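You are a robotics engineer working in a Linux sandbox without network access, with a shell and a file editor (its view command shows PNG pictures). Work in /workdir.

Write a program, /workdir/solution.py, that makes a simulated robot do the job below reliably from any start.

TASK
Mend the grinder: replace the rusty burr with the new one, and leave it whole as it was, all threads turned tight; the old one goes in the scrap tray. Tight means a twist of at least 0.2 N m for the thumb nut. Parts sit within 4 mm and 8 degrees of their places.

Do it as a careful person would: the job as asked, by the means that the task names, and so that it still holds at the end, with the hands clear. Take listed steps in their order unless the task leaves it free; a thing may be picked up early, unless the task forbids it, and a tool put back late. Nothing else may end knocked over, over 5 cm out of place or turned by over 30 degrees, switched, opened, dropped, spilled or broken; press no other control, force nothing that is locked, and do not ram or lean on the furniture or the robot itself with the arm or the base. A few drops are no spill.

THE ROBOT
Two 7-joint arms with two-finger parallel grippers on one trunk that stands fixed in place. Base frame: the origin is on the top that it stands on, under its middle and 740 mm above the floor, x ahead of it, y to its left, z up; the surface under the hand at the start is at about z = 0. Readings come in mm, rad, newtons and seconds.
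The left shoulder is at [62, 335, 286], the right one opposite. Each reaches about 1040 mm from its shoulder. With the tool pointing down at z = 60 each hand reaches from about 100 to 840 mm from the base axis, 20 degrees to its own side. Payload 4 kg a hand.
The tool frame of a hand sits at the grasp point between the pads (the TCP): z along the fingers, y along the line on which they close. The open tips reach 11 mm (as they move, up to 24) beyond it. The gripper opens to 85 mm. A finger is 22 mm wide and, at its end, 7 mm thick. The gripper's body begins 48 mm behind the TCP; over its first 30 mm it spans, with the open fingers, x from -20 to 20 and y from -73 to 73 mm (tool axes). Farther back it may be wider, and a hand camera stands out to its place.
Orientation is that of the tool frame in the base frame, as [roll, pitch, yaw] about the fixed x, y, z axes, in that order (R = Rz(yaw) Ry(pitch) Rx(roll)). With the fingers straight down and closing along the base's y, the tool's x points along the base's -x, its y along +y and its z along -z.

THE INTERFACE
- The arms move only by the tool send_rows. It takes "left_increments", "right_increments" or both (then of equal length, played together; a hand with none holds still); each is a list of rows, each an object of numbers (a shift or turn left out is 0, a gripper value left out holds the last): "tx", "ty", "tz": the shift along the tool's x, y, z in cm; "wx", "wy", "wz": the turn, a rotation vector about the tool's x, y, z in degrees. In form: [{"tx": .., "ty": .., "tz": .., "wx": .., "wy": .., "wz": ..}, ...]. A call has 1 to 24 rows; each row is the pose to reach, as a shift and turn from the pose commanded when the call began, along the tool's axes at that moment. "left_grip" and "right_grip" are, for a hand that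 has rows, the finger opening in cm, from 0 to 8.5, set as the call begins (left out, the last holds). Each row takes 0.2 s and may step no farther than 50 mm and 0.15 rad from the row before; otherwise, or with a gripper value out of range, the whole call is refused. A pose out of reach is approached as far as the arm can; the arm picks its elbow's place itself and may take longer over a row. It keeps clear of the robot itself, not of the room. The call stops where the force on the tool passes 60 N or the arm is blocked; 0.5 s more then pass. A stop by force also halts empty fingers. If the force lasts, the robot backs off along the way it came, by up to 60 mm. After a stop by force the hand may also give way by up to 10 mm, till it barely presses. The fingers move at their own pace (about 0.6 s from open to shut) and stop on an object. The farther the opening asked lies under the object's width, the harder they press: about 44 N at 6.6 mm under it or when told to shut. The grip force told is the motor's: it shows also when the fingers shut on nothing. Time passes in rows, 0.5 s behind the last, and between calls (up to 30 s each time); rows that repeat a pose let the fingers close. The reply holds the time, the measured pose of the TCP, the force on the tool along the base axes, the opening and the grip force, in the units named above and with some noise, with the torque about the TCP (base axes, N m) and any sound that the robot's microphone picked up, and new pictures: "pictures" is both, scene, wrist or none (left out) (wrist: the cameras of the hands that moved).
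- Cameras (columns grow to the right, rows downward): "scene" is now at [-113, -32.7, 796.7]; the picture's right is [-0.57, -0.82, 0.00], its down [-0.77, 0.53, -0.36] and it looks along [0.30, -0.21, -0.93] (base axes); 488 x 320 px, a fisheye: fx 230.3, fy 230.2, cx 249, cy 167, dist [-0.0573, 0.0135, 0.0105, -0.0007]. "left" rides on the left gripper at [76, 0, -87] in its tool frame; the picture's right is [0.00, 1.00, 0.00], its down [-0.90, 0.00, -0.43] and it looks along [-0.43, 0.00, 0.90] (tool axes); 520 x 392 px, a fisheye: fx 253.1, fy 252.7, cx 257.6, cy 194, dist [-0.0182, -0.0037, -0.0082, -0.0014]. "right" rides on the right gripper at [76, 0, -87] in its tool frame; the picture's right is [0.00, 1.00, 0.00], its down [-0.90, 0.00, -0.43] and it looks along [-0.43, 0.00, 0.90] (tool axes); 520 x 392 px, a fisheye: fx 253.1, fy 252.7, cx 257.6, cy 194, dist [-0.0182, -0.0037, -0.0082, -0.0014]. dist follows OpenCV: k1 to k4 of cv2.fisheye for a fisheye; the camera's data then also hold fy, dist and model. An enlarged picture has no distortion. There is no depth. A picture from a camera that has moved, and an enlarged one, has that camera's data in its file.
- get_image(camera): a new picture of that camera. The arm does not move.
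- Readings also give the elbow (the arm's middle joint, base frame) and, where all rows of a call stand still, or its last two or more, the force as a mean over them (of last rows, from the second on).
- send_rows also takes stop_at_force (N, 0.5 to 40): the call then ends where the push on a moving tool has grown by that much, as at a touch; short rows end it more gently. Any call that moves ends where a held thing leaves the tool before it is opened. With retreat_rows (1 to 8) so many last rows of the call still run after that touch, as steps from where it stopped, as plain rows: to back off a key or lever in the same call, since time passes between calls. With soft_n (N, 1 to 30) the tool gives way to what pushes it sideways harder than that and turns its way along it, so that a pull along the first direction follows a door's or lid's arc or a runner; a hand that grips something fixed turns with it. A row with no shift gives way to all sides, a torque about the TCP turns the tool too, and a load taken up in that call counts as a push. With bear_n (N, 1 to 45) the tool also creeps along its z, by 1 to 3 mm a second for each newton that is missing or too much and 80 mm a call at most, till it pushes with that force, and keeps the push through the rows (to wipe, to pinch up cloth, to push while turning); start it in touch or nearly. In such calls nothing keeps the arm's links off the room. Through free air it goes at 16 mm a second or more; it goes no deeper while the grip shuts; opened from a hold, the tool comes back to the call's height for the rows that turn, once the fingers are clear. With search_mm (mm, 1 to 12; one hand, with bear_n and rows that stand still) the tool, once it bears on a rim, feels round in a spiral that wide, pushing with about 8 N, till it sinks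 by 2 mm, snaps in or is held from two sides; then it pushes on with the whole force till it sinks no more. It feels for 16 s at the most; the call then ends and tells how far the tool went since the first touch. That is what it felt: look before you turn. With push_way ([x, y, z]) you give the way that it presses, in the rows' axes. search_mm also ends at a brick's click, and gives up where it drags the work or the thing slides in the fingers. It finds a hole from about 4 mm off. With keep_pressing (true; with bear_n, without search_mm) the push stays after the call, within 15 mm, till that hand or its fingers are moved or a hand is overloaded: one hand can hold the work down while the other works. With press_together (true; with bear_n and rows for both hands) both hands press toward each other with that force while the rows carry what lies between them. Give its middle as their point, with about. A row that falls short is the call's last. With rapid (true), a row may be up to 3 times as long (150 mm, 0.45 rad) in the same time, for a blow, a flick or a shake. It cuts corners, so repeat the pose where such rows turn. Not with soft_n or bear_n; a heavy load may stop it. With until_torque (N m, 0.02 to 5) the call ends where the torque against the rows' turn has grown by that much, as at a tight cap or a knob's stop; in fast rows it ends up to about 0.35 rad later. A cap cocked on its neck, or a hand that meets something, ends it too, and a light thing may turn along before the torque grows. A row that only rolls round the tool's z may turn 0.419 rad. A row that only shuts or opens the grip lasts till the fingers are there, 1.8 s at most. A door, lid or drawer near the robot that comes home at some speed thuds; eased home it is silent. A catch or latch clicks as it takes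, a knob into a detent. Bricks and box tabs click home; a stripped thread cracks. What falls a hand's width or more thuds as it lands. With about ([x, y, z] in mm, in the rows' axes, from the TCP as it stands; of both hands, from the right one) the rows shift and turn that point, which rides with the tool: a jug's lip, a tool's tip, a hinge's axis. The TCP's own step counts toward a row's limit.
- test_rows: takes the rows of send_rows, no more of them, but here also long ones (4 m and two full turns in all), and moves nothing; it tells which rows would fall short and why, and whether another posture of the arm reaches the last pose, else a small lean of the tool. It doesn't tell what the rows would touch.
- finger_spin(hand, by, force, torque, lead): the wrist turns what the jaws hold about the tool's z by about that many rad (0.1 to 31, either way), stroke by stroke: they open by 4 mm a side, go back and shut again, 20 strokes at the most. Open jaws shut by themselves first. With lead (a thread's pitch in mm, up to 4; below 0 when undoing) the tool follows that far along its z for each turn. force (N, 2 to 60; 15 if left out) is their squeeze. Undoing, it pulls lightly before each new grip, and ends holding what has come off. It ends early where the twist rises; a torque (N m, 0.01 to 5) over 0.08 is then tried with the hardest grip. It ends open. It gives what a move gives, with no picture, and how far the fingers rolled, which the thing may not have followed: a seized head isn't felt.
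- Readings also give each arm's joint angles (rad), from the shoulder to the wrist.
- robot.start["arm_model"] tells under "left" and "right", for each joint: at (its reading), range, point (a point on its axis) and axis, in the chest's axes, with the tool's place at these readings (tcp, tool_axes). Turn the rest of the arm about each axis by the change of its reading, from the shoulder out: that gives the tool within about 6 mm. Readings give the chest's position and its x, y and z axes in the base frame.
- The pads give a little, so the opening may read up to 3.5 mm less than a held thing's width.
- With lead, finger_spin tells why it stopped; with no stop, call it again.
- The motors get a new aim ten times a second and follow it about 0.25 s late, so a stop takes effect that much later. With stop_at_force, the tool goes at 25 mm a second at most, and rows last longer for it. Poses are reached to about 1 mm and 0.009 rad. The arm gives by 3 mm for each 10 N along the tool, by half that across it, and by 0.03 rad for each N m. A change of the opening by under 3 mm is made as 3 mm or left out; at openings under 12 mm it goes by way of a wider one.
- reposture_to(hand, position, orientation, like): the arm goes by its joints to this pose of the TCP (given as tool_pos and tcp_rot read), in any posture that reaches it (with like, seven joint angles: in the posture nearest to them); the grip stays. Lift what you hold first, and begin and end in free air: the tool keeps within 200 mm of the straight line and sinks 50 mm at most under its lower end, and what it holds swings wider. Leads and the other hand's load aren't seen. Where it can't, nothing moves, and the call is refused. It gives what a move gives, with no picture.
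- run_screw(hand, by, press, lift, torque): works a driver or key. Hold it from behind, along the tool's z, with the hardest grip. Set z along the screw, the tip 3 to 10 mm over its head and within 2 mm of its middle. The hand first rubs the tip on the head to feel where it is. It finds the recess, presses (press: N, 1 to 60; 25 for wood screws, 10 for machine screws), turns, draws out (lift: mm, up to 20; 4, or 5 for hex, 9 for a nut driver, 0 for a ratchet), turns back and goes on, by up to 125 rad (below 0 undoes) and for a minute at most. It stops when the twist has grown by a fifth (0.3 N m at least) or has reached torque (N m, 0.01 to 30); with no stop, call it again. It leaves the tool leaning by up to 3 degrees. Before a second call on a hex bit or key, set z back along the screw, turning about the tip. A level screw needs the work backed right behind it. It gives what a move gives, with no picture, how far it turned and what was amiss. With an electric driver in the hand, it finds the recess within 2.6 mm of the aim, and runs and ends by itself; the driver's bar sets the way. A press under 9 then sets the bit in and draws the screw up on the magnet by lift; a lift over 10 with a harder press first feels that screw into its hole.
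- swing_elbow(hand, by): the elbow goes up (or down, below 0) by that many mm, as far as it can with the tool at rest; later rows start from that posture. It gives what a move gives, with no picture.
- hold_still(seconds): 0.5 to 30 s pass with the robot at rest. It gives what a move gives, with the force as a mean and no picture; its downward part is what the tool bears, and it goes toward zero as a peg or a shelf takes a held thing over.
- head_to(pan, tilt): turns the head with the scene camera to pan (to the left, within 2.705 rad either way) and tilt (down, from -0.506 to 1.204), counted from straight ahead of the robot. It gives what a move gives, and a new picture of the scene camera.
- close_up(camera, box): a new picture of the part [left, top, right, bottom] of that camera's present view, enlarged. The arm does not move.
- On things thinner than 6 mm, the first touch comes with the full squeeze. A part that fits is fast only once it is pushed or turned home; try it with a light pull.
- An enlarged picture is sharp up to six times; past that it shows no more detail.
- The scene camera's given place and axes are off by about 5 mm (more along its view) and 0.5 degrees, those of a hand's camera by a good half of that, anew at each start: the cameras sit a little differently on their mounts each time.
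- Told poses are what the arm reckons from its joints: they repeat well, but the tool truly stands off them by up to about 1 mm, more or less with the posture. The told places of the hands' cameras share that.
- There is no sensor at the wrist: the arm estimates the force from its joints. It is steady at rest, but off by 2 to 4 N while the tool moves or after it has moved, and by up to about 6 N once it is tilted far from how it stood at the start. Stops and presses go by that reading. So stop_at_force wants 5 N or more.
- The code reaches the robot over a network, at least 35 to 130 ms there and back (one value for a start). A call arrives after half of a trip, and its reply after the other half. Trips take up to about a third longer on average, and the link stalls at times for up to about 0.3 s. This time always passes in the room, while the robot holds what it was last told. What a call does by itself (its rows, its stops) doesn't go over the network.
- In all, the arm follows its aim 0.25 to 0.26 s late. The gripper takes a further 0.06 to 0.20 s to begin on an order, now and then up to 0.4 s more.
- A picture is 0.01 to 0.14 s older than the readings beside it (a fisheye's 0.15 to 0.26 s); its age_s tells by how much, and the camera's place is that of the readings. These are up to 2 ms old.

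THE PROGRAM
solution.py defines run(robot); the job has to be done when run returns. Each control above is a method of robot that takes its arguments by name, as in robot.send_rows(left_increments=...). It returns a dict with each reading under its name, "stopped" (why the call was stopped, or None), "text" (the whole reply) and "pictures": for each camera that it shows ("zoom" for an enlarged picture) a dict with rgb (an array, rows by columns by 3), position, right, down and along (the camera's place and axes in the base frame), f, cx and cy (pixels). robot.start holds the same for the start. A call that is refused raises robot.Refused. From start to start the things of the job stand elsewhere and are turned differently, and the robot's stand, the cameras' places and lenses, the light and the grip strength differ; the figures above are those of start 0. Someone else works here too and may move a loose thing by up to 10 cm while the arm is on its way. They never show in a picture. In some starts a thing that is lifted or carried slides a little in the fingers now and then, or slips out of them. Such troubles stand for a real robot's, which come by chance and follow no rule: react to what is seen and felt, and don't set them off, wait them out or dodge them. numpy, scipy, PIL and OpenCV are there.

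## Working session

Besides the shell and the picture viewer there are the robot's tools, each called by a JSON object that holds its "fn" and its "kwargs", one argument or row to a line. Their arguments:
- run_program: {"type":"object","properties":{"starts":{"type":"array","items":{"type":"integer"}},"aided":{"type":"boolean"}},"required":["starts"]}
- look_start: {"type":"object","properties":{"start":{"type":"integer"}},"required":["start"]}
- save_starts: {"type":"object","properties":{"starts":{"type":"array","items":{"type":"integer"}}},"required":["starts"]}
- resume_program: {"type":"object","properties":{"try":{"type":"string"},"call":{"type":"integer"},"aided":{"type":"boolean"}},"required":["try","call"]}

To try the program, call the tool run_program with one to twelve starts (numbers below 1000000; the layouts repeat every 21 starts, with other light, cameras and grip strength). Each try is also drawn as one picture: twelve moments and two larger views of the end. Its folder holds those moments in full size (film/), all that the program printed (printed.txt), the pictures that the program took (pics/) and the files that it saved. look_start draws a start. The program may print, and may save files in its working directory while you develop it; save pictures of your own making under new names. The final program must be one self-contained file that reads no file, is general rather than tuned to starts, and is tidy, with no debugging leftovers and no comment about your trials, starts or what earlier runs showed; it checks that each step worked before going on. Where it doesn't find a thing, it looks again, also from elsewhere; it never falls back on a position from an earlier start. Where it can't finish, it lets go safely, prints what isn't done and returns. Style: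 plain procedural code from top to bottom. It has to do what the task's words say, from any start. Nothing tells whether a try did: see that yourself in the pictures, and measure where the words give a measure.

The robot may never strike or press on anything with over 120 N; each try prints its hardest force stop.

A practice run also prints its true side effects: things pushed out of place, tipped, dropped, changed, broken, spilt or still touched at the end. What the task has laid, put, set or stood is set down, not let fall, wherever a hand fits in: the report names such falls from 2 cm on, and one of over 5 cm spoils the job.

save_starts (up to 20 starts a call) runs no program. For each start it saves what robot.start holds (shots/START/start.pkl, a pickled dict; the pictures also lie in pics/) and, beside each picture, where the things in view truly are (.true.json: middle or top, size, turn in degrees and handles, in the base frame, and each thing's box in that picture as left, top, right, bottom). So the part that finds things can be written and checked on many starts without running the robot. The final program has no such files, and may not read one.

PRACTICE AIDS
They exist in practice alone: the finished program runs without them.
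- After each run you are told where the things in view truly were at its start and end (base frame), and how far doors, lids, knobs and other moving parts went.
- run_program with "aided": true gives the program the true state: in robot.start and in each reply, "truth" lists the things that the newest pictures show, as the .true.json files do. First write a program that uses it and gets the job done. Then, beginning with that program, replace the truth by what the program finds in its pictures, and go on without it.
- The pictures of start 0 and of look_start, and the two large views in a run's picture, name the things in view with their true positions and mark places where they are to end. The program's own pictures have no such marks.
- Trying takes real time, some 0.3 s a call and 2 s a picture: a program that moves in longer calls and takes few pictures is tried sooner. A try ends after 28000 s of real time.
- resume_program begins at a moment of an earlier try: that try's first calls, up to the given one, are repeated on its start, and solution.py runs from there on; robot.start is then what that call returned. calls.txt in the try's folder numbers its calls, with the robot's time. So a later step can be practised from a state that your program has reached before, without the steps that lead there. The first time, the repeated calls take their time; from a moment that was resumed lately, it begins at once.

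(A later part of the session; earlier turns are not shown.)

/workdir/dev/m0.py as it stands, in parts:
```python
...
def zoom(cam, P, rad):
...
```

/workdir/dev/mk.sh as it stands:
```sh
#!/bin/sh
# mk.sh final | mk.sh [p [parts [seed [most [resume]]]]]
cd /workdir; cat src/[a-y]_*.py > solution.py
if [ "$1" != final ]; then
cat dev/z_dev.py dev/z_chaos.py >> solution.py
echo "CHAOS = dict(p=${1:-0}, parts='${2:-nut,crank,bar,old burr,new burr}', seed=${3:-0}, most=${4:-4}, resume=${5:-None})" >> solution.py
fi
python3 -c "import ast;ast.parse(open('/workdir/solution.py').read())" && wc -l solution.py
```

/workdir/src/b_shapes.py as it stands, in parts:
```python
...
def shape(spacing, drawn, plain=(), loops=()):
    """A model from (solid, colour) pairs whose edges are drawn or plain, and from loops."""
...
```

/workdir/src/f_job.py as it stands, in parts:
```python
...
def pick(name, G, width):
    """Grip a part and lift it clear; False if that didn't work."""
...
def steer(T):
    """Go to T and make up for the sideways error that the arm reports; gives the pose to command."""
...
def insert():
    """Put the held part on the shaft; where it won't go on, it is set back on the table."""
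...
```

```bash
cd /workdir; python3 - <<'E'
import glob,re,numpy as np
g=[];rs=[]
for p in sorted(glob.glob('runs/057_*/log.txt')):
    L=open(p).read().split('\n')
    for l in L:
        if 'travelgap' in l:
            v=[float(x) for x in l.split('travelgap')[1].replace('RESYNC','').split()]
            g.append(v)
            if 'RESYNC' in l: rs.append((p[14:17],l.split()[1],v))
    print(p[14:17], 'searches', sum('since the first touch' in l for l in L), 'insert False', sum('insert() -> False' in l for l in L), 'pick False', sum('pick(' in l and 'False' in l for l in L), 'steers', sum('steer()' in l for l in L))
g=np.array(g); print(len(g), np.percentile(g[:,0],[50,90,97,100]), np.percentile(g[:,1],[50,90,97,100]))
for r in rs: print(r)
E
grep -h "release" runs/057_start40[0-5]/log.txt | cut -c8-120 | sed 's/  */ /g'; grep -h "since the first" runs/057_*/log.txt | sed -E 's/.*touch: (\[[^]]*\])(.{0,70}).*/\1 \2/' 
```

```text
400 searches 4 insert False 0 pick False 1 steers 4
401 searches 3 insert False 0 pick False 0 steers 4
402 searches 5 insert False 0 pick False 0 steers 6
403 searches 4 insert False 1 pick False 0 steers 4
404 searches 3 insert False 0 pick False 2 steers 4
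405 searches 3 insert False 0 pick False 0 steers 4
406 searches 3 insert False 0 pick False 0 steers 4
407 searches 2 insert False 0 pick False 2 steers 4
408 searches 3 insert False 0 pick False 0 steers 4
409 searches 3 insert False 0 pick False 0 steers 4
313 [0.64   1.24   1.9656 5.93  ] [0.25  0.408 0.53  0.66 ]
('400', '#173', [1.79, 0.16, -0.6, 1.23, 1.15])
('400', '#192', [1.98, 0.27, 1.89, -0.08, -0.6])
('401', '#176', [2.2, 0.39, 0.37, 0.08, -2.16])
('401', '#266', [1.66, 0.35, -1.54, 0.2, -0.6])
('404', '#176', [2.14, 0.32, 1.81, 0.38, -1.09])
('404', '#281', [2.76, 0.58, -2.53, -0.1, -1.1])
('405', '#172', [1.98, 0.2, -1.79, 0.73, -0.43])
('405', '#194', [2.24, 0.39, 0.37, -0.17, 2.2])
('406', '#46', [1.61, 0.25, 1.32, 0.71, -0.6])
('406', '#158', [2.36, 0.25, -2.01, -0.45, -1.15])
('406', '#170', [1.63, 0.38, 1.41, 0.77, -0.3])
('408', '#141', [1.76, 0.19, 0.38, 1.65, 0.5])
('408', '#151', [1.9, 0.23, -0.02, -0.45, -1.84])
('408', '#173', [1.94, 0.27, 0.68, -0.9, 1.58])
('408', '#214', [2.16, 0.31, 1.93, 0.75, -0.6])
('408', '#258', [5.93, 0.53, -4.0, 0.77, -4.3])
('408', '#290', [1.85, 0.33, -1.82, 0.28, -0.1])
('409', '#173', [1.64, 0.12, 0.06, -0.17, 1.63])
('409', '#194', [1.51, 0.22, 0.42, 1.14, -0.9])
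('409', '#265', [2.4, 0.62, -2.18, 1.01, -0.0])
('409', '#273', [1.5, 0.47, 0.65, -1.09, -0.8])
#111 release nut F [2.0, -1.0, 1.3] off [0.1, -0.1, 0.0]
#133 release crank F [0.9, -2.1, 2.5] off [0.05, -0.03, 0.2]
#155 release bar F [0.2, -0.8, 1.0] off [-0.05, 0.63, 0.3]
#178 release old burr F [1.0, -0.3, 4.1] off [0.1, 0.0, 0.0]
#218 release new burr F [0.6, 0.2, 0.6] off [0.0, 0.0, 0.0]
#245 release bar F [1.4, -0.2, -0.2] off [0.0, 0.0, 0.0]
#270 release crank F [1.7, -0.1, 1.4] off [0.0, 0.0, 0.0]
#295 release nut F [0.0, -0.2, 1.2] off [0.0, 0.0, 0.0]
#114 release nut F [-0.8, -0.8, 0.2] off [0.2, 0.15, 0.0]
#136 release crank F [-0.6, -2.5, -1.4] off [0.64, 0.03, 0.6]
#158 release bar F [-0.7, 1.4, 0.4] off [0.0, 0.0, 0.0]
#181 release old burr F [-0.7, -0.2, 1.1] off [-0.09, -0.21, 0.1]
#206 release new burr F [-0.6, -0.3, -0.6] off [0.0, 0.0, 0.0]
#232 release bar F [-1.4, -1.5, -1.9] off [0.0, 0.0, 0.0]
#256 release crank F [-0.1, -0.3, 0.0] off [0.0, 0.0, 0.0]
#283 release nut F [0.3, -1.6, 2.1] off [0.0, 0.0, 0.0]
#111 release nut F [0.9, 0.7, -0.7] off [0.0, -0.1, 0.0]
#133 release crank F [2.1, -0.1, 0.6] off [0.0, 0.0, 0.0]
#155 release bar F [1.4, 0.5, 1.5] off [0.21, 0.44, 0.0]
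#178 release old burr F [1.7, 1.3, 1.4] off [-0.52, 0.6, 0.0]
#223 release new burr F [2.1, -0.2, 0.0] off [0.0, 0.0, 0.0]
#247 release bar F [-1.1, -2.4, 4.7] off [0.27, -1.21, 2.66]
#274 release crank F [0.9, -0.6, -1.1] off [0.0, 0.0, 0.0]
#301 release nut F [1.9, -1.0, -0.3] off [0.0, 0.0, 0.0]
#111 release nut F [-1.0, 0.1, 1.7] off [0.31, -0.25, 0.0]
#133 release crank F [-1.3, 0.4, 0.0] off [-0.39, 0.08, 0.4]
#155 release bar F [-2.4, 1.4, 2.7] off [0.25, -0.17, 0.0]
#178 release old burr F [-0.6, 0.2, 0.9] off [0.81, 0.2, 0.0]
#203 release new burr F [-1.4, 0.5, 0.9] off [0.0, 0.0, 0.0]
#250 release bar F [-0.5, 0.5, -1.3] off [0.0, 0.0, 0.0]
#275 release crank F [-1.1, 0.1, 1.8] off [0.0, 0.0, 0.0]
#302 release nut F [-1.2, -0.8, 1.1] off [0.0, 0.0, 0.0]
#113 release nut F [-1.1, -1.2, 1.6] off [0.0, 0.0, 0.0]
#135 release crank F [0.0, 0.0, 2.4] off [-0.48, 0.49, 0.0]
#157 release bar F [-0.6, 0.2, 2.8] off [0.1, -0.1, 0.0]
#181 release old burr F [-0.3, -0.2, 1.8] off [0.59, -0.53, 0.0]
#217 release new burr F [-0.4, 0.2, 2.0] off [0.0, 0.0, 0.0]
#265 release bar F [2.3, -0.9, 3.7] off [0.1, 0.2, 0.2]
#290 release bar F [-0.3, 0.4, 0.5] off [0.0, 0.0, 0.0]
#314 release crank F [0.0, 1.6, 6.5] off [1.38, 0.34, 2.77]
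#341 release nut F [0.7, -0.4, 2.4] off [0.0, 0.0, 0.0]
#109 release nut F [1.7, 0.4, 1.5] off [0.19, 0.41, 0.1]
#132 release crank F [0.2, -1.1, 0.5] off [0.1, 0.0, 0.0]
#154 release bar F [1.2, 1.3, -1.1] off [0.47, -0.3, 0.1]
#177 release old burr F [1.2, -0.1, 1.7] off [0.51, 0.63, -0.1]
#203 release new burr F [-0.9, 0.7, -0.4] off [0.0, 0.0, 0.0]
#228 release bar F [0.7, 0.0, 0.5] off [0.0, 0.0, 0.0]
#252 release crank F [2.7, 1.4, 3.8] off [0.98, -0.39, 2.79]
#279 release nut F [0.7, 0.7, 1.0] off [0.0, 0.0, 0.0]
[-2.1, 4.0, -79.7] ']
[-0.1, 0.6, -9.0] ', 'stopped in row 3 (left hand): it sank and bears again, or is held 
[2.1, 0.6, -22.8] ', 'stopped in row 3 (left hand): it sank and bears again, or is held 
[0.5, -1.7, -7.8] ', 'stopped in row 3 (left hand): it sank and bears again, or is held 
[-0.7, 2.6, -67.8] ', 'stopped in row 3 (left hand): it sank and bears again, or is held 
[-0.3, 2.7, -9.3] ', 'stopped in row 3 (left hand): it sank and bears again, or is held 
[-0.4, -2.2, -7.7] ', 'stopped in row 3 (left hand): it sank and bears again, or is held 
[-0.7, 1.0, -7.1] ', 'stopped in row 3 (left hand): it sank and bears again, or is held 
[-0.7, 1.4, -15.1] ', 'stopped in row 3 (left hand): it sank and bears again, or is held 
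[2.4, 0.4, -67.8] ', 'stopped in row 3 (left hand): it sank and bears again, or is held 
[-2.9, -0.5, -22.7] ', 'stopped in row 3 (left hand): it sank and bears again, or is held 
[1.1, -1.6, -7.8] ', 'stopped in row 3 (left hand): it sank and bears again, or is held 
[-0.8, 3.4, -67.6] ', 'stopped in row 3 (left hand): it sank and bears again, or is held 
[-1.1, 1.9, -9.4] ', 'stopped in row 3 (left hand): it sank and bears again, or is held 
[1.7, -0.2, -22.7] ', 'stopped in row 3 (left hand): it sank and bears again, or is held 
[0.8, -2.1, -7.7] ', 'stopped in row 3 (left hand): it sank and bears again, or is held 
[-1.2, 3.9, -80.3] ']
[-1.7, 1.8, -9.5] ', 'stopped in row 3 (left hand): it sank and bears again, or is held 
[0.9, -1.2, -7.8] ', 'stopped in row 3 (left hand): it sank and bears again, or is held 
[-2.4, 3.6, -68.3] ', 'stopped in row 3 (left hand): it sank and bears again, or is held 
[-1.0, 2.9, -9.8] ', 'stopped in row 3 (left hand): it sank and bears again, or is held 
[0.1, -2.0, -7.7] ', 'stopped in row 3 (left hand): it sank and bears again, or is held 
[-0.8, 2.9, -67.8] ', 'stopped in row 3 (left hand): it sank and bears again, or is held 
[-0.8, 2.5, -9.7] ', 'stopped in row 3 (left hand): it sank and bears again, or is held 
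[0.2, -2.5, -7.8] ', 'stopped in row 3 (left hand): it sank and bears again, or is held 
[-0.8, 3.0, -67.8] ', 'stopped in row 3 (left hand): it sank and bears again, or is held 
[0.3, 1.9, -9.7] ', 'stopped in row 3 (left hand): it sank and bears again, or is held 
[-0.3, 2.9, -67.7] ', 'stopped in row 3 (left hand): it sank and bears again, or is held 
[-1.6, 1.1, -0.3] ']
[1.0, -1.9, -7.6] ', 'stopped in row 3 (left hand): it sank and bears again, or is held 
[-1.2, 3.0, -67.6] ', 'stopped in row 3 (left hand): it sank and bears again, or is held 
[-0.6, 2.3, -9.7] ', 'stopped in row 3 (left hand): it sank and bears again, or is held 
[0.1, -2.0, -7.7] ', 'stopped in row 3 (left hand): it sank and bears again, or is held 
```

```bash
cd /workdir; dev/mk.sh final; cp solution.py dev/final_v2.py
```

```text
1524 solution.py
```

{"fn": "run_program", "kwargs": {
  "starts": [1012,1013,1014,1015,1016,1017,1018,1019,1020,1021,1022,1023]
}}

```text
start 1012: the program ran to its end; ended at 579 s after 356 calls; force stops 0; side effects: none; picture: runs/058_start1012/film.png
truly, at the start (base frame, mm): coffee grinder middle [245.0, 115.0, 88.0], turned -81.0 degrees; new burr middle [464.0, 155.0, 24.0], turned -59.0 degrees; bridge bar middle [248.0, 116.0, 148.0], turned -81.0 degrees; grinder crank middle [255.0, 74.0, 174.0], turned -81.0 degrees; thumb nut middle [248.0, 116.0, 173.0], turned -81.0 degrees; rusty burr middle [248.0, 116.0, 118.0], turned -81.0 degrees; scrap top [448.0, 9.0, 4.0], turned 89.0 degrees; leaflet middle [652.0, -109.0, 133.0], turned -98.0 degrees; scrap tray middle [448.0, 9.0, 13.0], turned 89.0 degrees
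truly, at the end (base frame, mm): coffee grinder middle [245.0, 115.0, 88.0], turned -81.0 degrees; new burr middle [247.0, 116.0, 118.0], turned -80.0 degrees; bridge bar middle [248.0, 116.0, 148.0], turned -81.0 degrees; grinder crank middle [254.0, 75.0, 173.0], turned -82.0 degrees; thumb nut middle [248.0, 116.0, 173.0], turned 172.0 degrees; rusty burr middle [449.0, 9.0, 28.0], turned -87.0 degrees; scrap top [448.0, 9.0, 4.0], turned 89.0 degrees
Done: the new burr is in, the nut is tight and the rusty burr is in the tray.

start 1013: the program ran to its end; ended at 579 s after 361 calls; force stops 0; side effects: none; picture: runs/058_start1013/film.png
truly, at the start (base frame, mm): coffee grinder middle [320.0, 172.0, 88.0], turned -43.0 degrees; new burr middle [134.0, 21.0, 24.0], turned -26.0 degrees; bridge bar middle [322.0, 175.0, 148.0], turned -43.0 degrees; grinder crank middle [353.0, 146.0, 174.0], turned -43.0 degrees; thumb nut middle [322.0, 175.0, 173.0], turned -43.0 degrees; rusty burr middle [322.0, 175.0, 118.0], turned -43.0 degrees; scrap top [360.0, -219.0, 4.0], turned -74.0 degrees; scrap tray middle [360.0, -219.0, 13.0], turned -74.0 degrees; leaflet middle [674.0, -103.0, 133.0], turned -86.0 degrees
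truly, at the end (base frame, mm): coffee grinder middle [320.0, 172.0, 88.0], turned -43.0 degrees; new burr middle [321.0, 175.0, 118.0], turned -6.0 degrees; bridge bar middle [322.0, 175.0, 148.0], turned -43.0 degrees; grinder crank middle [352.0, 146.0, 173.0], turned -44.0 degrees; thumb nut middle [322.0, 175.0, 173.0], turned -150.0 degrees; rusty burr middle [360.0, -220.0, 28.0], turned -85.0 degrees; scrap top [360.0, -219.0, 4.0], turned -74.0 degrees; scrap tray middle [360.0, -219.0, 13.0], turned -74.0 degrees
Done: the new burr is in, the nut is tight and the rusty burr is in the tray.

start 1014: the program ran to its end; ended at 576 s after 346 calls; force stops 0; side effects: none; picture: runs/058_start1014/film.png
truly, at the start (base frame, mm): coffee grinder middle [425.0, 228.0, 88.0], turned -106.0 degrees; new burr middle [212.0, 50.0, 24.0], turned -119.0 degrees; bridge bar middle [428.0, 227.0, 148.0], turned -106.0 degrees; grinder crank middle [417.0, 186.0, 174.0], turned -106.0 degrees; thumb nut middle [428.0, 227.0, 173.0], turned -106.0 degrees; rusty burr middle [428.0, 227.0, 118.0], turned -106.0 degrees; scrap top [273.0, -202.0, 4.0], turned -67.0 degrees; leaflet middle [674.0, -112.0, 133.0], turned -91.0 degrees; scrap tray middle [273.0, -202.0, 13.0], turned -67.0 degrees
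truly, at the end (base frame, mm): coffee grinder middle [425.0, 228.0, 88.0], turned -106.0 degrees; new burr middle [428.0, 226.0, 118.0], turned -74.0 degrees; bridge bar middle [428.0, 226.0, 148.0], turned -106.0 degrees; grinder crank middle [417.0, 186.0, 173.0], turned -105.0 degrees; thumb nut middle [428.0, 227.0, 173.0], turned 111.0 degrees; rusty burr middle [277.0, -202.0, 28.0], turned -136.0 degrees; scrap top [273.0, -202.0, 4.0], turned -67.0 degrees; scrap tray middle [273.0, -202.0, 13.0], turned -67.0 degrees
Done: the new burr is in, the nut is tight and the rusty burr is in the tray.

start 1015: the program ran to its end; ended at 607 s after 351 calls; force stops 0; side effects: none; picture: runs/058_start1015/film.png
truly, at the start (base frame, mm): coffee grinder middle [287.0, 228.0, 88.0], turned -89.0 degrees; new burr middle [140.0, 5.0, 24.0], turned -40.0 degrees; bridge bar middle [291.0, 228.0, 148.0], turned -89.0 degrees; grinder crank middle [292.0, 186.0, 174.0], turned -89.0 degrees; thumb nut middle [291.0, 228.0, 173.0], turned -89.0 degrees; rusty burr middle [291.0, 228.0, 118.0], turned -89.0 degrees; scrap top [286.0, -97.0, 4.0], turned -27.0 degrees; leaflet middle [573.0, -54.0, 133.0], turned -76.0 degrees; scrap tray middle [286.0, -97.0, 13.0], turned -27.0 degrees
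truly, at the end (base frame, mm): coffee grinder middle [287.0, 228.0, 88.0], turned -89.0 degrees; new burr middle [291.0, 228.0, 118.0], turned 15.0 degrees; bridge bar middle [291.0, 229.0, 148.0], turned -89.0 degrees; grinder crank middle [292.0, 186.0, 173.0], turned -89.0 degrees; thumb nut middle [291.0, 228.0, 173.0], turned 171.0 degrees; rusty burr middle [288.0, -97.0, 28.0], turned -130.0 degrees; scrap top [286.0, -97.0, 4.0], turned -27.0 degrees
Done: the new burr is in, the nut is tight and the rusty burr is in the tray.

start 1016: the program ran to its end; ended at 579 s after 359 calls; force stops 0; side effects: none; picture: runs/058_start1016/film.png
truly, at the start (base frame, mm): coffee grinder middle [305.0, 162.0, 88.0], turned -77.0 degrees; new burr middle [286.0, -31.0, 24.0], turned -17.0 degrees; bridge bar middle [308.0, 163.0, 148.0], turned -77.0 degrees; grinder crank middle [318.0, 122.0, 174.0], turned -77.0 degrees; thumb nut middle [308.0, 163.0, 173.0], turned -77.0 degrees; rusty burr middle [308.0, 163.0, 118.0], turned -77.0 degrees; scrap top [285.0, -158.0, 4.0], turned 99.0 degrees; leaflet middle [598.0, -159.0, 133.0], turned -86.0 degrees; scrap tray middle [285.0, -158.0, 13.0], turned 99.0 degrees
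truly, at the end (base frame, mm): coffee grinder middle [305.0, 162.0, 88.0], turned -77.0 degrees; new burr middle [308.0, 163.0, 118.0], turned 16.0 degrees; bridge bar middle [309.0, 163.0, 148.0], turned -77.0 degrees; grinder crank middle [318.0, 122.0, 173.0], turned -77.0 degrees; thumb nut middle [308.0, 163.0, 173.0], turned 175.0 degrees; rusty burr middle [285.0, -158.0, 28.0], turned -110.0 degrees; scrap top [285.0, -158.0, 4.0], turned 99.0 degrees
Done: the new burr is in, the nut is tight and the rusty burr is in the tray.

start 1017: the program ran to its end; ended at 620 s after 369 calls; force stops 0; side effects: none; picture: runs/058_start1017/film.png
truly, at the start (base frame, mm): coffee grinder middle [279.0, 253.0, 88.0], turned -35.0 degrees; new burr middle [88.0, 229.0, 24.0], turned -10.0 degrees; bridge bar middle [281.0, 255.0, 148.0], turned -35.0 degrees; grinder crank middle [315.0, 231.0, 174.0], turned -35.0 degrees; thumb nut middle [281.0, 255.0, 173.0], turned -35.0 degrees; rusty burr middle [281.0, 255.0, 118.0], turned -35.0 degrees; scrap top [163.0, -21.0, 4.0], turned -135.0 degrees; leaflet middle [431.0, -74.0, 133.0], turned -95.0 degrees; scrap tray middle [163.0, -21.0, 13.0], turned -135.0 degrees
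truly, at the end (base frame, mm): coffee grinder middle [279.0, 252.0, 88.0], turned -35.0 degrees; new burr middle [280.0, 255.0, 118.0], turned -44.0 degrees; bridge bar middle [281.0, 255.0, 148.0], turned -35.0 degrees; grinder crank middle [314.0, 230.0, 173.0], turned -36.0 degrees; thumb nut middle [281.0, 255.0, 173.0], turned 156.0 degrees; rusty burr middle [163.0, -21.0, 28.0], turned -97.0 degrees; scrap top [163.0, -21.0, 4.0], turned -135.0 degrees; leaflet middle [431.0, -74.0, 133.0], turned -95.0 degrees
Done: the new burr is in, the nut is tight and the rusty burr is in the tray.

start 1018: the program ran to its end; ended at 671 s after 415 calls; force stops 0; side effects: none; picture: runs/058_start1018/film.png
truly, at the start (base frame, mm): coffee grinder middle [302.0, 198.0, 88.0], turned -82.0 degrees; new burr middle [158.0, 64.0, 24.0], turned -76.0 degrees; bridge bar middle [305.0, 199.0, 148.0], turned -82.0 degrees; grinder crank middle [311.0, 157.0, 174.0], turned -82.0 degrees; thumb nut middle [305.0, 199.0, 173.0], turned -82.0 degrees; rusty burr middle [305.0, 199.0, 118.0], turned -82.0 degrees; scrap top [304.0, -161.0, 4.0], turned -84.0 degrees; leaflet middle [506.0, -1.0, 133.0], turned -89.0 degrees; scrap tray middle [304.0, -161.0, 13.0], turned -84.0 degrees
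truly, at the end (base frame, mm): coffee grinder middle [302.0, 198.0, 88.0], turned -82.0 degrees; new burr middle [306.0, 199.0, 118.0], turned -22.0 degrees; bridge bar middle [306.0, 199.0, 148.0], turned -82.0 degrees; grinder crank middle [312.0, 157.0, 173.0], turned -81.0 degrees; thumb nut middle [306.0, 199.0, 173.0], turned -98.0 degrees; rusty burr middle [305.0, -161.0, 28.0], turned -122.0 degrees; scrap top [304.0, -161.0, 4.0], turned -84.0 degrees
The nut has slipped out of the fingers.
Done: the new burr is in, the nut is tight and the rusty burr is in the tray.

start 1019: the program ran to its end; ended at 613 s after 354 calls; force stops 0; side effects: none; picture: runs/058_start1019/film.png
truly, at the start (base frame, mm): coffee grinder middle [391.0, 142.0, 88.0], turned -95.0 degrees; new burr middle [302.0, -14.0, 24.0], turned 104.0 degrees; bridge bar middle [394.0, 142.0, 148.0], turned -95.0 degrees; grinder crank middle [390.0, 100.0, 174.0], turned -95.0 degrees; thumb nut middle [394.0, 142.0, 173.0], turned -95.0 degrees; rusty burr middle [394.0, 142.0, 118.0], turned -95.0 degrees; scrap top [211.0, 120.0, 4.0], turned -85.0 degrees; leaflet middle [614.0, -48.0, 133.0], turned -82.0 degrees; scrap tray middle [211.0, 120.0, 13.0], turned -85.0 degrees
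truly, at the end (base frame, mm): coffee grinder middle [391.0, 142.0, 88.0], turned -95.0 degrees; new burr middle [395.0, 142.0, 118.0], turned 147.0 degrees; bridge bar middle [395.0, 141.0, 148.0], turned -95.0 degrees; grinder crank middle [391.0, 100.0, 173.0], turned -95.0 degrees; thumb nut middle [394.0, 142.0, 173.0], turned -116.0 degrees; rusty burr middle [212.0, 119.0, 28.0], turned -122.0 degrees; scrap top [211.0, 120.0, 4.0], turned -85.0 degrees
Done: the new burr is in, the nut is tight and the rusty burr is in the tray.

start 1020: the program ran to its end; ended at 568 s after 357 calls; force stops 0; side effects: none; picture: runs/058_start1020/film.png
truly, at the start (base frame, mm): coffee grinder middle [414.0, 232.0, 88.0], turned -42.0 degrees; new burr middle [297.0, 75.0, 24.0], turned -148.0 degrees; bridge bar middle [416.0, 235.0, 148.0], turned -42.0 degrees; grinder crank middle [447.0, 206.0, 174.0], turned -42.0 degrees; thumb nut middle [416.0, 235.0, 173.0], turned -42.0 degrees; rusty burr middle [416.0, 235.0, 118.0], turned -42.0 degrees; scrap top [183.0, -124.0, 4.0], turned -51.0 degrees; leaflet middle [485.0, -184.0, 133.0], turned -94.0 degrees; scrap tray middle [183.0, -124.0, 13.0], turned -51.0 degrees
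truly, at the end (base frame, mm): coffee grinder middle [413.0, 232.0, 88.0], turned -42.0 degrees; new burr middle [416.0, 235.0, 118.0], turned -109.0 degrees; bridge bar middle [416.0, 235.0, 148.0], turned -42.0 degrees; grinder crank middle [446.0, 206.0, 173.0], turned -43.0 degrees; thumb nut middle [416.0, 235.0, 173.0], turned -148.0 degrees; rusty burr middle [185.0, -123.0, 28.0], turned -97.0 degrees; scrap top [183.0, -124.0, 4.0], turned -51.0 degrees; leaflet middle [485.0, -184.0, 133.0], turned -94.0 degrees
Done: the new burr is in, the nut is tight and the rusty burr is in the tray.

start 1021: the program ran to its end; ended at 585 s after 355 calls; force stops 0; side effects: none; picture: runs/058_start1021/film.png
truly, at the start (base frame, mm): coffee grinder middle [400.0, 56.0, 88.0], turned -91.0 degrees; new burr middle [280.0, 179.0, 24.0], turned 151.0 degrees; bridge bar middle [404.0, 56.0, 148.0], turned -91.0 degrees; grinder crank middle [403.0, 14.0, 174.0], turned -91.0 degrees; thumb nut middle [404.0, 56.0, 173.0], turned -91.0 degrees; rusty burr middle [404.0, 56.0, 118.0], turned -91.0 degrees; scrap top [211.0, -22.0, 4.0], turned 143.0 degrees; leaflet middle [648.0, -77.0, 133.0], turned -77.0 degrees; scrap tray middle [211.0, -22.0, 13.0], turned 143.0 degrees
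truly, at the end (base frame, mm): coffee grinder middle [400.0, 56.0, 88.0], turned -90.0 degrees; new burr middle [404.0, 56.0, 118.0], turned 158.0 degrees; bridge bar middle [404.0, 56.0, 148.0], turned -90.0 degrees; grinder crank middle [404.0, 15.0, 173.0], turned -90.0 degrees; thumb nut middle [404.0, 56.0, 173.0], turned 136.0 degrees; rusty burr middle [213.0, -22.0, 28.0], turned -120.0 degrees; scrap top [211.0, -22.0, 4.0], turned 143.0 degrees
Done: the new burr is in, the nut is tight and the rusty burr is in the tray.

start 1022: the program ran to its end; ended at 602 s after 364 calls; force stops 0; side effects: none; picture: runs/058_start1022/film.png
truly, at the start (base frame, mm): coffee grinder middle [260.0, 199.0, 88.0], turned -88.0 degrees; new burr middle [291.0, 1.0, 24.0], turned 91.0 degrees; bridge bar middle [263.0, 199.0, 148.0], turned -88.0 degrees; grinder crank middle [264.0, 157.0, 174.0], turned -88.0 degrees; thumb nut middle [263.0, 199.0, 173.0], turned -88.0 degrees; rusty burr middle [263.0, 199.0, 118.0], turned -88.0 degrees; scrap top [215.0, -239.0, 4.0], turned -84.0 degrees; leaflet middle [544.0, -118.0, 133.0], turned -105.0 degrees; scrap tray middle [215.0, -239.0, 13.0], turned -84.0 degrees
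truly, at the end (base frame, mm): coffee grinder middle [260.0, 200.0, 88.0], turned -92.0 degrees; new burr middle [264.0, 199.0, 118.0], turned 96.0 degrees; bridge bar middle [263.0, 199.0, 148.0], turned -92.0 degrees; grinder crank middle [261.0, 158.0, 173.0], turned -93.0 degrees; thumb nut middle [263.0, 199.0, 173.0], turned 159.0 degrees; rusty burr middle [217.0, -240.0, 28.0], turned -117.0 degrees; scrap top [215.0, -239.0, 4.0], turned -84.0 degrees; scrap tray middle [215.0, -239.0, 13.0], turned -84.0 degrees; leaflet middle [544.0, -118.0, 133.0], turned -105.0 degrees
Done: the new burr is in, the nut is tight and the rusty burr is in the tray.

start 1023: the program ran to its end; ended at 689 s after 447 calls; force stops 0; side effects: none; picture: runs/058_start1023/film.png
truly, at the start (base frame, mm): coffee grinder middle [308.0, 233.0, 88.0], turned -90.0 degrees; new burr middle [285.0, 89.0, 24.0], turned 80.0 degrees; bridge bar middle [312.0, 233.0, 148.0], turned -90.0 degrees; grinder crank middle [311.0, 191.0, 174.0], turned -90.0 degrees; thumb nut middle [312.0, 233.0, 173.0], turned -90.0 degrees; rusty burr middle [312.0, 233.0, 118.0], turned -90.0 degrees; scrap top [267.0, -51.0, 4.0], turned -128.0 degrees; leaflet middle [547.0, -73.0, 133.0], turned -89.0 degrees; scrap tray middle [267.0, -51.0, 13.0], turned -128.0 degrees
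truly, at the end (base frame, mm): coffee grinder middle [308.0, 233.0, 88.0], turned -90.0 degrees; new burr middle [312.0, 233.0, 118.0], turned 107.0 degrees; bridge bar middle [312.0, 233.0, 148.0], turned -90.0 degrees; grinder crank middle [312.0, 191.0, 173.0], turned -89.0 degrees; thumb nut middle [312.0, 233.0, 173.0], turned -166.0 degrees; rusty burr middle [267.0, -51.0, 28.0], turned -130.0 degrees; scrap top [267.0, -51.0, 4.0], turned -128.0 degrees
The crank has slipped out of the fingers.
The bar has slipped out of the fingers.
Done: the new burr is in, the nut is tight and the rusty burr is in the tray.
```

```bash
cd /workdir; python3 - <<'E'
import glob,cv2,numpy as np
ims=[]
for d in sorted(glob.glob('runs/058_*')):
    z=sorted(glob.glob(d+'/pics/*zoom.png'))[-3]
    a=cv2.resize(cv2.imread(z),(200,200))
    f=cv2.imread(sorted(glob.glob(d+'/film/*.png'))[-1]); h,w=f.shape[:2]
    b=cv2.resize(f[int(h*.2):int(h*.85), int(w*.22):int(w*.78)],(260,200))
    im=np.hstack([a,b]); cv2.putText(im,d[-4:],(5,20),0,0.7,(0,255,255),2); ims.append(im)
cv2.imwrite('pics/ends058.png',np.vstack([np.hstack(ims[i:i+3]) for i in range(0,12,3)]))
E
grep -n finger_spin runs/058_*/calls.txt; tail -14 runs/058_start1022/calls.txt
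```

```text
runs/058_start1012/calls.txt:332:332 526.3 s finger_spin
runs/058_start1012/calls.txt:349:349 568.1 s finger_spin
runs/058_start1013/calls.txt:353:353 567.9 s finger_spin
runs/058_start1014/calls.txt:338:338 565.5 s finger_spin
runs/058_start1015/calls.txt:344:344 598.0 s finger_spin
runs/058_start1016/calls.txt:336:336 533.1 s finger_spin
runs/058_start1016/calls.txt:352:352 568.5 s finger_spin
runs/058_start1017/calls.txt:362:362 611.8 s finger_spin
runs/058_start1018/calls.txt:389:389 608.3 s finger_spin
runs/058_start1018/calls.txt:408:408 660.5 s finger_spin
runs/058_start1019/calls.txt:345:345 597.8 s finger_spin
runs/058_start1020/calls.txt:334:334 524.2 s finger_spin
runs/058_start1020/calls.txt:350:350 558.9 s finger_spin
runs/058_start1021/calls.txt:332:332 539.3 s finger_spin
runs/058_start1021/calls.txt:348:348 574.9 s finger_spin
runs/058_start1022/calls.txt:339:339 546.0 s finger_spin
runs/058_start1022/calls.txt:356:356 590.9 s finger_spin
runs/058_start1023/calls.txt:440:440 681.0 s finger_spin
351 569.1 s close_up
352 569.2 s close_up
353 569.8 s close_up
354 571.6 s send_rows
355 573.3 s send_rows
356 590.9 s finger_spin
357 592.1 s send_rows
358 593.6 s send_rows
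359 594.4 s send_rows
360 594.4 s close_up
361 594.5 s close_up
362 595.0 s close_up
363 601.1 s send_rows
364 602.0 s send_rows
```

View /workdir/pics/ends058.png

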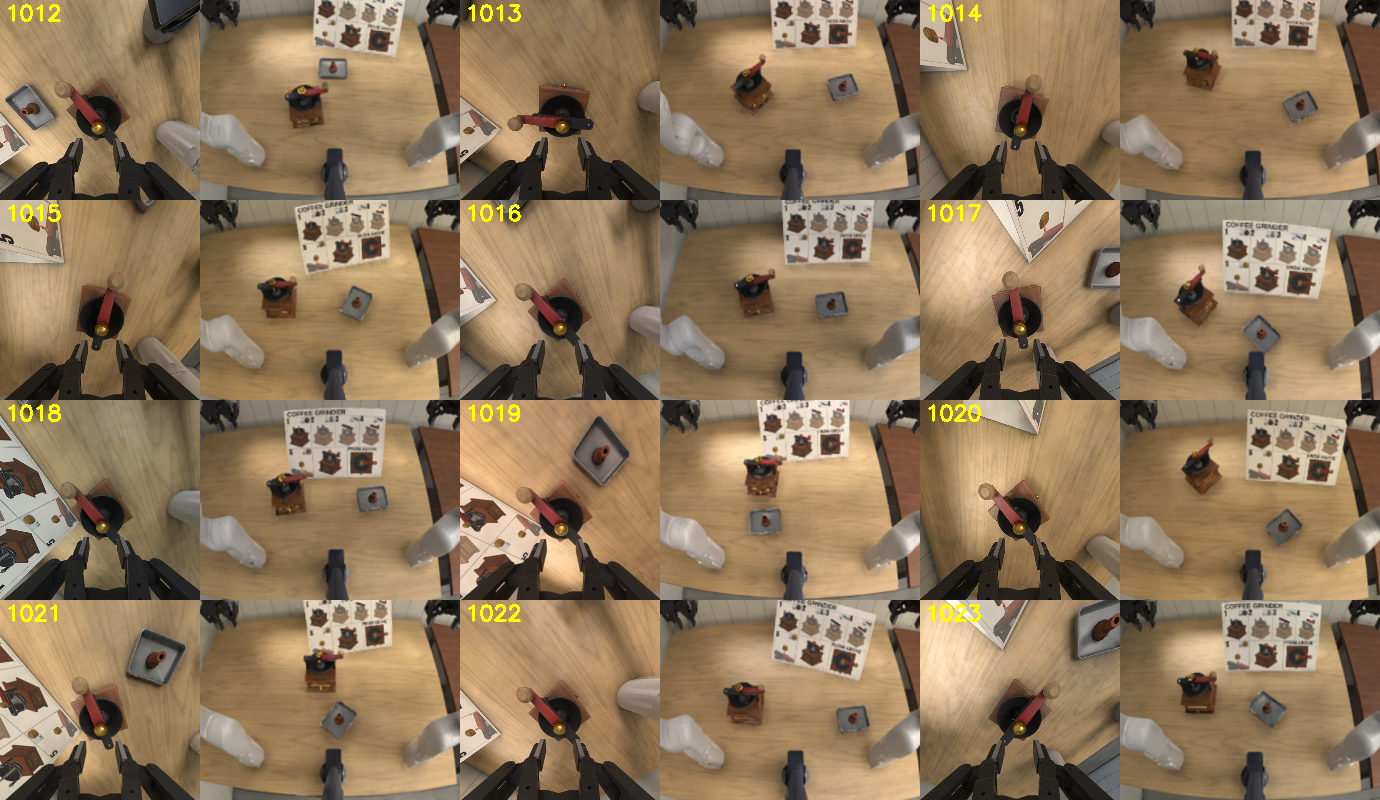

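```bash
cd /workdir; cat > solution.py <<'E'
def run(robot):
    r = robot.start
    print([l for l in r['text'].split('\n') if not l.startswith(('left_', 'right_', 'chest', 'head', 'clock'))])
    robot.send_rows(left_increments=[dict(tz=0.0)], left_grip=1.7)
    r = robot.hold_still(seconds=1.0); m0, y0 = r['left_moment'][2], r['left_tcp_rot'][2]
    print('gripped', r['left_gripper_width'], r['left_moment'])
    out = []
    for k in range(24):
        r = robot.send_rows(left_increments=[dict(wz=-0.5)] * 3)
        out.append((round(57.3 * (r['left_tcp_rot'][2] - y0), 1), round(r['left_moment'][2] - m0, 2)))
    print('undoing (deg, N m):', out)
E
```

```text
(no output)
```

{"fn": "resume_program", "kwargs": {
  "try": "058_start1022",
  "call": 356
}}

```text
start 1022: the program ran to its end; ended at 622 s after 26 calls; force stops 0; side effects: cm nut is still touched; picture: runs/059_start1022/film.png
truly, at the start (base frame, mm): coffee grinder middle [260.0, 199.0, 88.0], turned -88.0 degrees; new burr middle [291.0, 1.0, 24.0], turned 91.0 degrees; bridge bar middle [263.0, 199.0, 148.0], turned -88.0 degrees; grinder crank middle [264.0, 157.0, 174.0], turned -88.0 degrees; thumb nut middle [263.0, 199.0, 173.0], turned -88.0 degrees; rusty burr middle [263.0, 199.0, 118.0], turned -88.0 degrees; scrap top [215.0, -239.0, 4.0], turned -84.0 degrees; leaflet middle [544.0, -118.0, 133.0], turned -105.0 degrees; scrap tray middle [215.0, -239.0, 13.0], turned -84.0 degrees
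truly, at the end (base frame, mm): coffee grinder middle [260.0, 200.0, 88.0], turned -92.0 degrees; new burr middle [264.0, 199.0, 118.0], turned 96.0 degrees; bridge bar middle [263.0, 199.0, 148.0], turned -92.0 degrees; grinder crank middle [261.0, 158.0, 173.0], turned -92.0 degrees; thumb nut middle [263.0, 199.0, 173.0], turned 162.0 degrees; rusty burr middle [217.0, -240.0, 28.0], turned -117.0 degrees; scrap top [215.0, -239.0, 4.0], turned -84.0 degrees; leaflet middle [544.0, -118.0, 133.0], turned -105.0 degrees; scrap tray middle [215.0, -239.0, 13.0], turned -84.0 degrees
['fingers rolled: 2.234', 'strokes: 3', 'stopped: the twist at the wrist rose to the torque asked for']
gripped 24.0 [0.07, 0.09, -0.03]
undoing (deg, N m): [(0.1, -0.16), (0.6, -0.34), (1.1, -0.38), (1.5, -0.33), (1.9, -0.36), (2.3, -0.31), (2.8, -0.35), (3.3, -0.35), (3.8, -0.38), (4.4, -0.31), (4.8, -0.39), (5.3, -0.37), (6.0, -0.26), (6.5, -0.29), (6.9, -0.22), (7.4, -0.15), (7.9, -0.16), (8.4, -0.2), (8.9, -0.24), (9.3, -0.28), (9.9, -0.36), (10.4, -0.3), (10.9, -0.31), (11.3, -0.32)]
```

```bash
cd /workdir; dev/mk.sh final; cmp solution.py dev/final_v2.py && cmp solution.py runs/058_start1023/solution.py && echo "same as the tried version"; grep -nE "truth|pickle|open\(|_log|CHAOS" solution.py; grep -n "#" solution.py | cut -c1-170 | head -50; tail -42 solution.py
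```

```text
1524 solution.py
same as the tried version
14:S = SimpleNamespace()  # what is known of the robot and the table
17:# ---------------------------------------------------------------- poses
80:# ---------------------------------------------------------------- models of the things
81:# A solid is a convex stack of level polygons; a loop is one polygon on a face.
180:COLOURS = ["dark", "grey", "steel", "brown", "red", "brass", "odd", "wood"]  # odd is anything but bare table; wood tells nothing
197:# ---------------------------------------------------------------- seeing
406:# ---------------------------------------------------------------- moving
410:POSTS = np.array([(0, 0), (60, 330), (60, -330)])  # where the robot's trunk and arms stand on the table
411:SENSE = {"left": -1, "right": 1}  # of the first and last joints, against a turn about the vertical
412:TWIST = 155  # how far the hand may be turned from the arm's own direction
413:LEAN = 50  # and how far it may lean
414:TIP = 23.7  # from the tool's centre point to the finger tips, when they hold a part
415:SPARE = 13  # how much wider than a part the fingers open
416:SQUEEZE = 8  # and how much narrower they close: the full grip, yet clear of the shaft if the part slips out
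417:TOUCH = 9  # newtons that count as a touch
620:    if np.greater(gap(S.aim, tool(S.hand)), (1.5, 1.0)).any():  # in free air, this is an offset that a touch has left in the aim
648:# ---------------------------------------------------------------- finding things
650:AREA = np.array([(0, -420), (760, 700)])  # the part of the table that is searched
655:FALLEN = {  # the other ways in which a part may come to rest
662:SIDES = ((-100, -70), (0, 30, -30), (100, 70))  # twists of the hand for views from three sides
663:ON_TABLE = (10, 10, 0.02, 0.01, 0.01, 10)  # how freely a fit may shift (mm) and turn (degrees)
1039:# ---------------------------------------------------------------- handling parts
1041:# A hold is its middle, the ways round that the fingers may close on it, and the width there.
1042:# Only a part's first hold is exact enough for the shaft; the others are for a part that has fallen.
1046:ANY = []  # the nut is nearly a ball, and may be taken from any side
1057:STANDS = 32  # a part set down at this slant still tips on to its base
1058:STRAIGHT = 14  # the most that the hand may lean while it puts a part on the shaft
1188:    if S.seated.pop(name, None) is not None and name == "nut":  # the last of the thread lets go under a light pull
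1253:        send([raised(S.aim, max(0, tool(S.hand)[2, 3] - S.aim[2, 3]))])  # take the load off before letting go
1349:# ---------------------------------------------------------------- the nut
1352:NUT_HOME = 162  # height of the nut's underside when it is tight
1353:NUT_FREE = 168  # and before its thread takes
1452:# ---------------------------------------------------------------- the job
            keep(name, found[0])
        else:
            search(name)
    for _ in range(3):
        if calibrate():
            break
        search("body")
    else:
        raise RuntimeError("the grinder could not be measured")
    S.seat["crank"] = S.seat["crank"] @ turn("z", 90 * round(heading(S.seated["crank"]) / 90))
    locate("new burr")
    locate("tray")


def let_go():
    """Lower whatever is still in the hand on to a bare place."""
    name = S.held
    for place in free_spots(name)[:1]:
        travel(shift(*place[:2] - middle(name)[:2], 0) @ S.aim)
    if S.held:
        feel(raised(S.aim, -underside(name, S.pose[name]) - 3), 4.0)
    release()


def run(robot):
    moves = [("crank", "table"), ("bar", "table"), ("old burr", "tray"), ("new burr", "shaft"), ("bar", "shaft"), ("crank", "shaft")]
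    to_do = ["nut off"] + [f"{name} to the {where}" for name, where in moves] + ["nut on and tight"]
    begin(robot)
    try:
        survey()
        take_nut_off()
        to_do.pop(0)
        for name, where in moves:
            bring(name, where)
            to_do.pop(0)
        put_nut_on()
        print("Done: the new burr is in, the nut is tight and the rusty burr is in the tray.")
    except Exception as trouble:
        print(f"Stopped: {trouble}. Not done: {', '.join(to_do)}.")
        if S.held:
            let_go()
    park()
```

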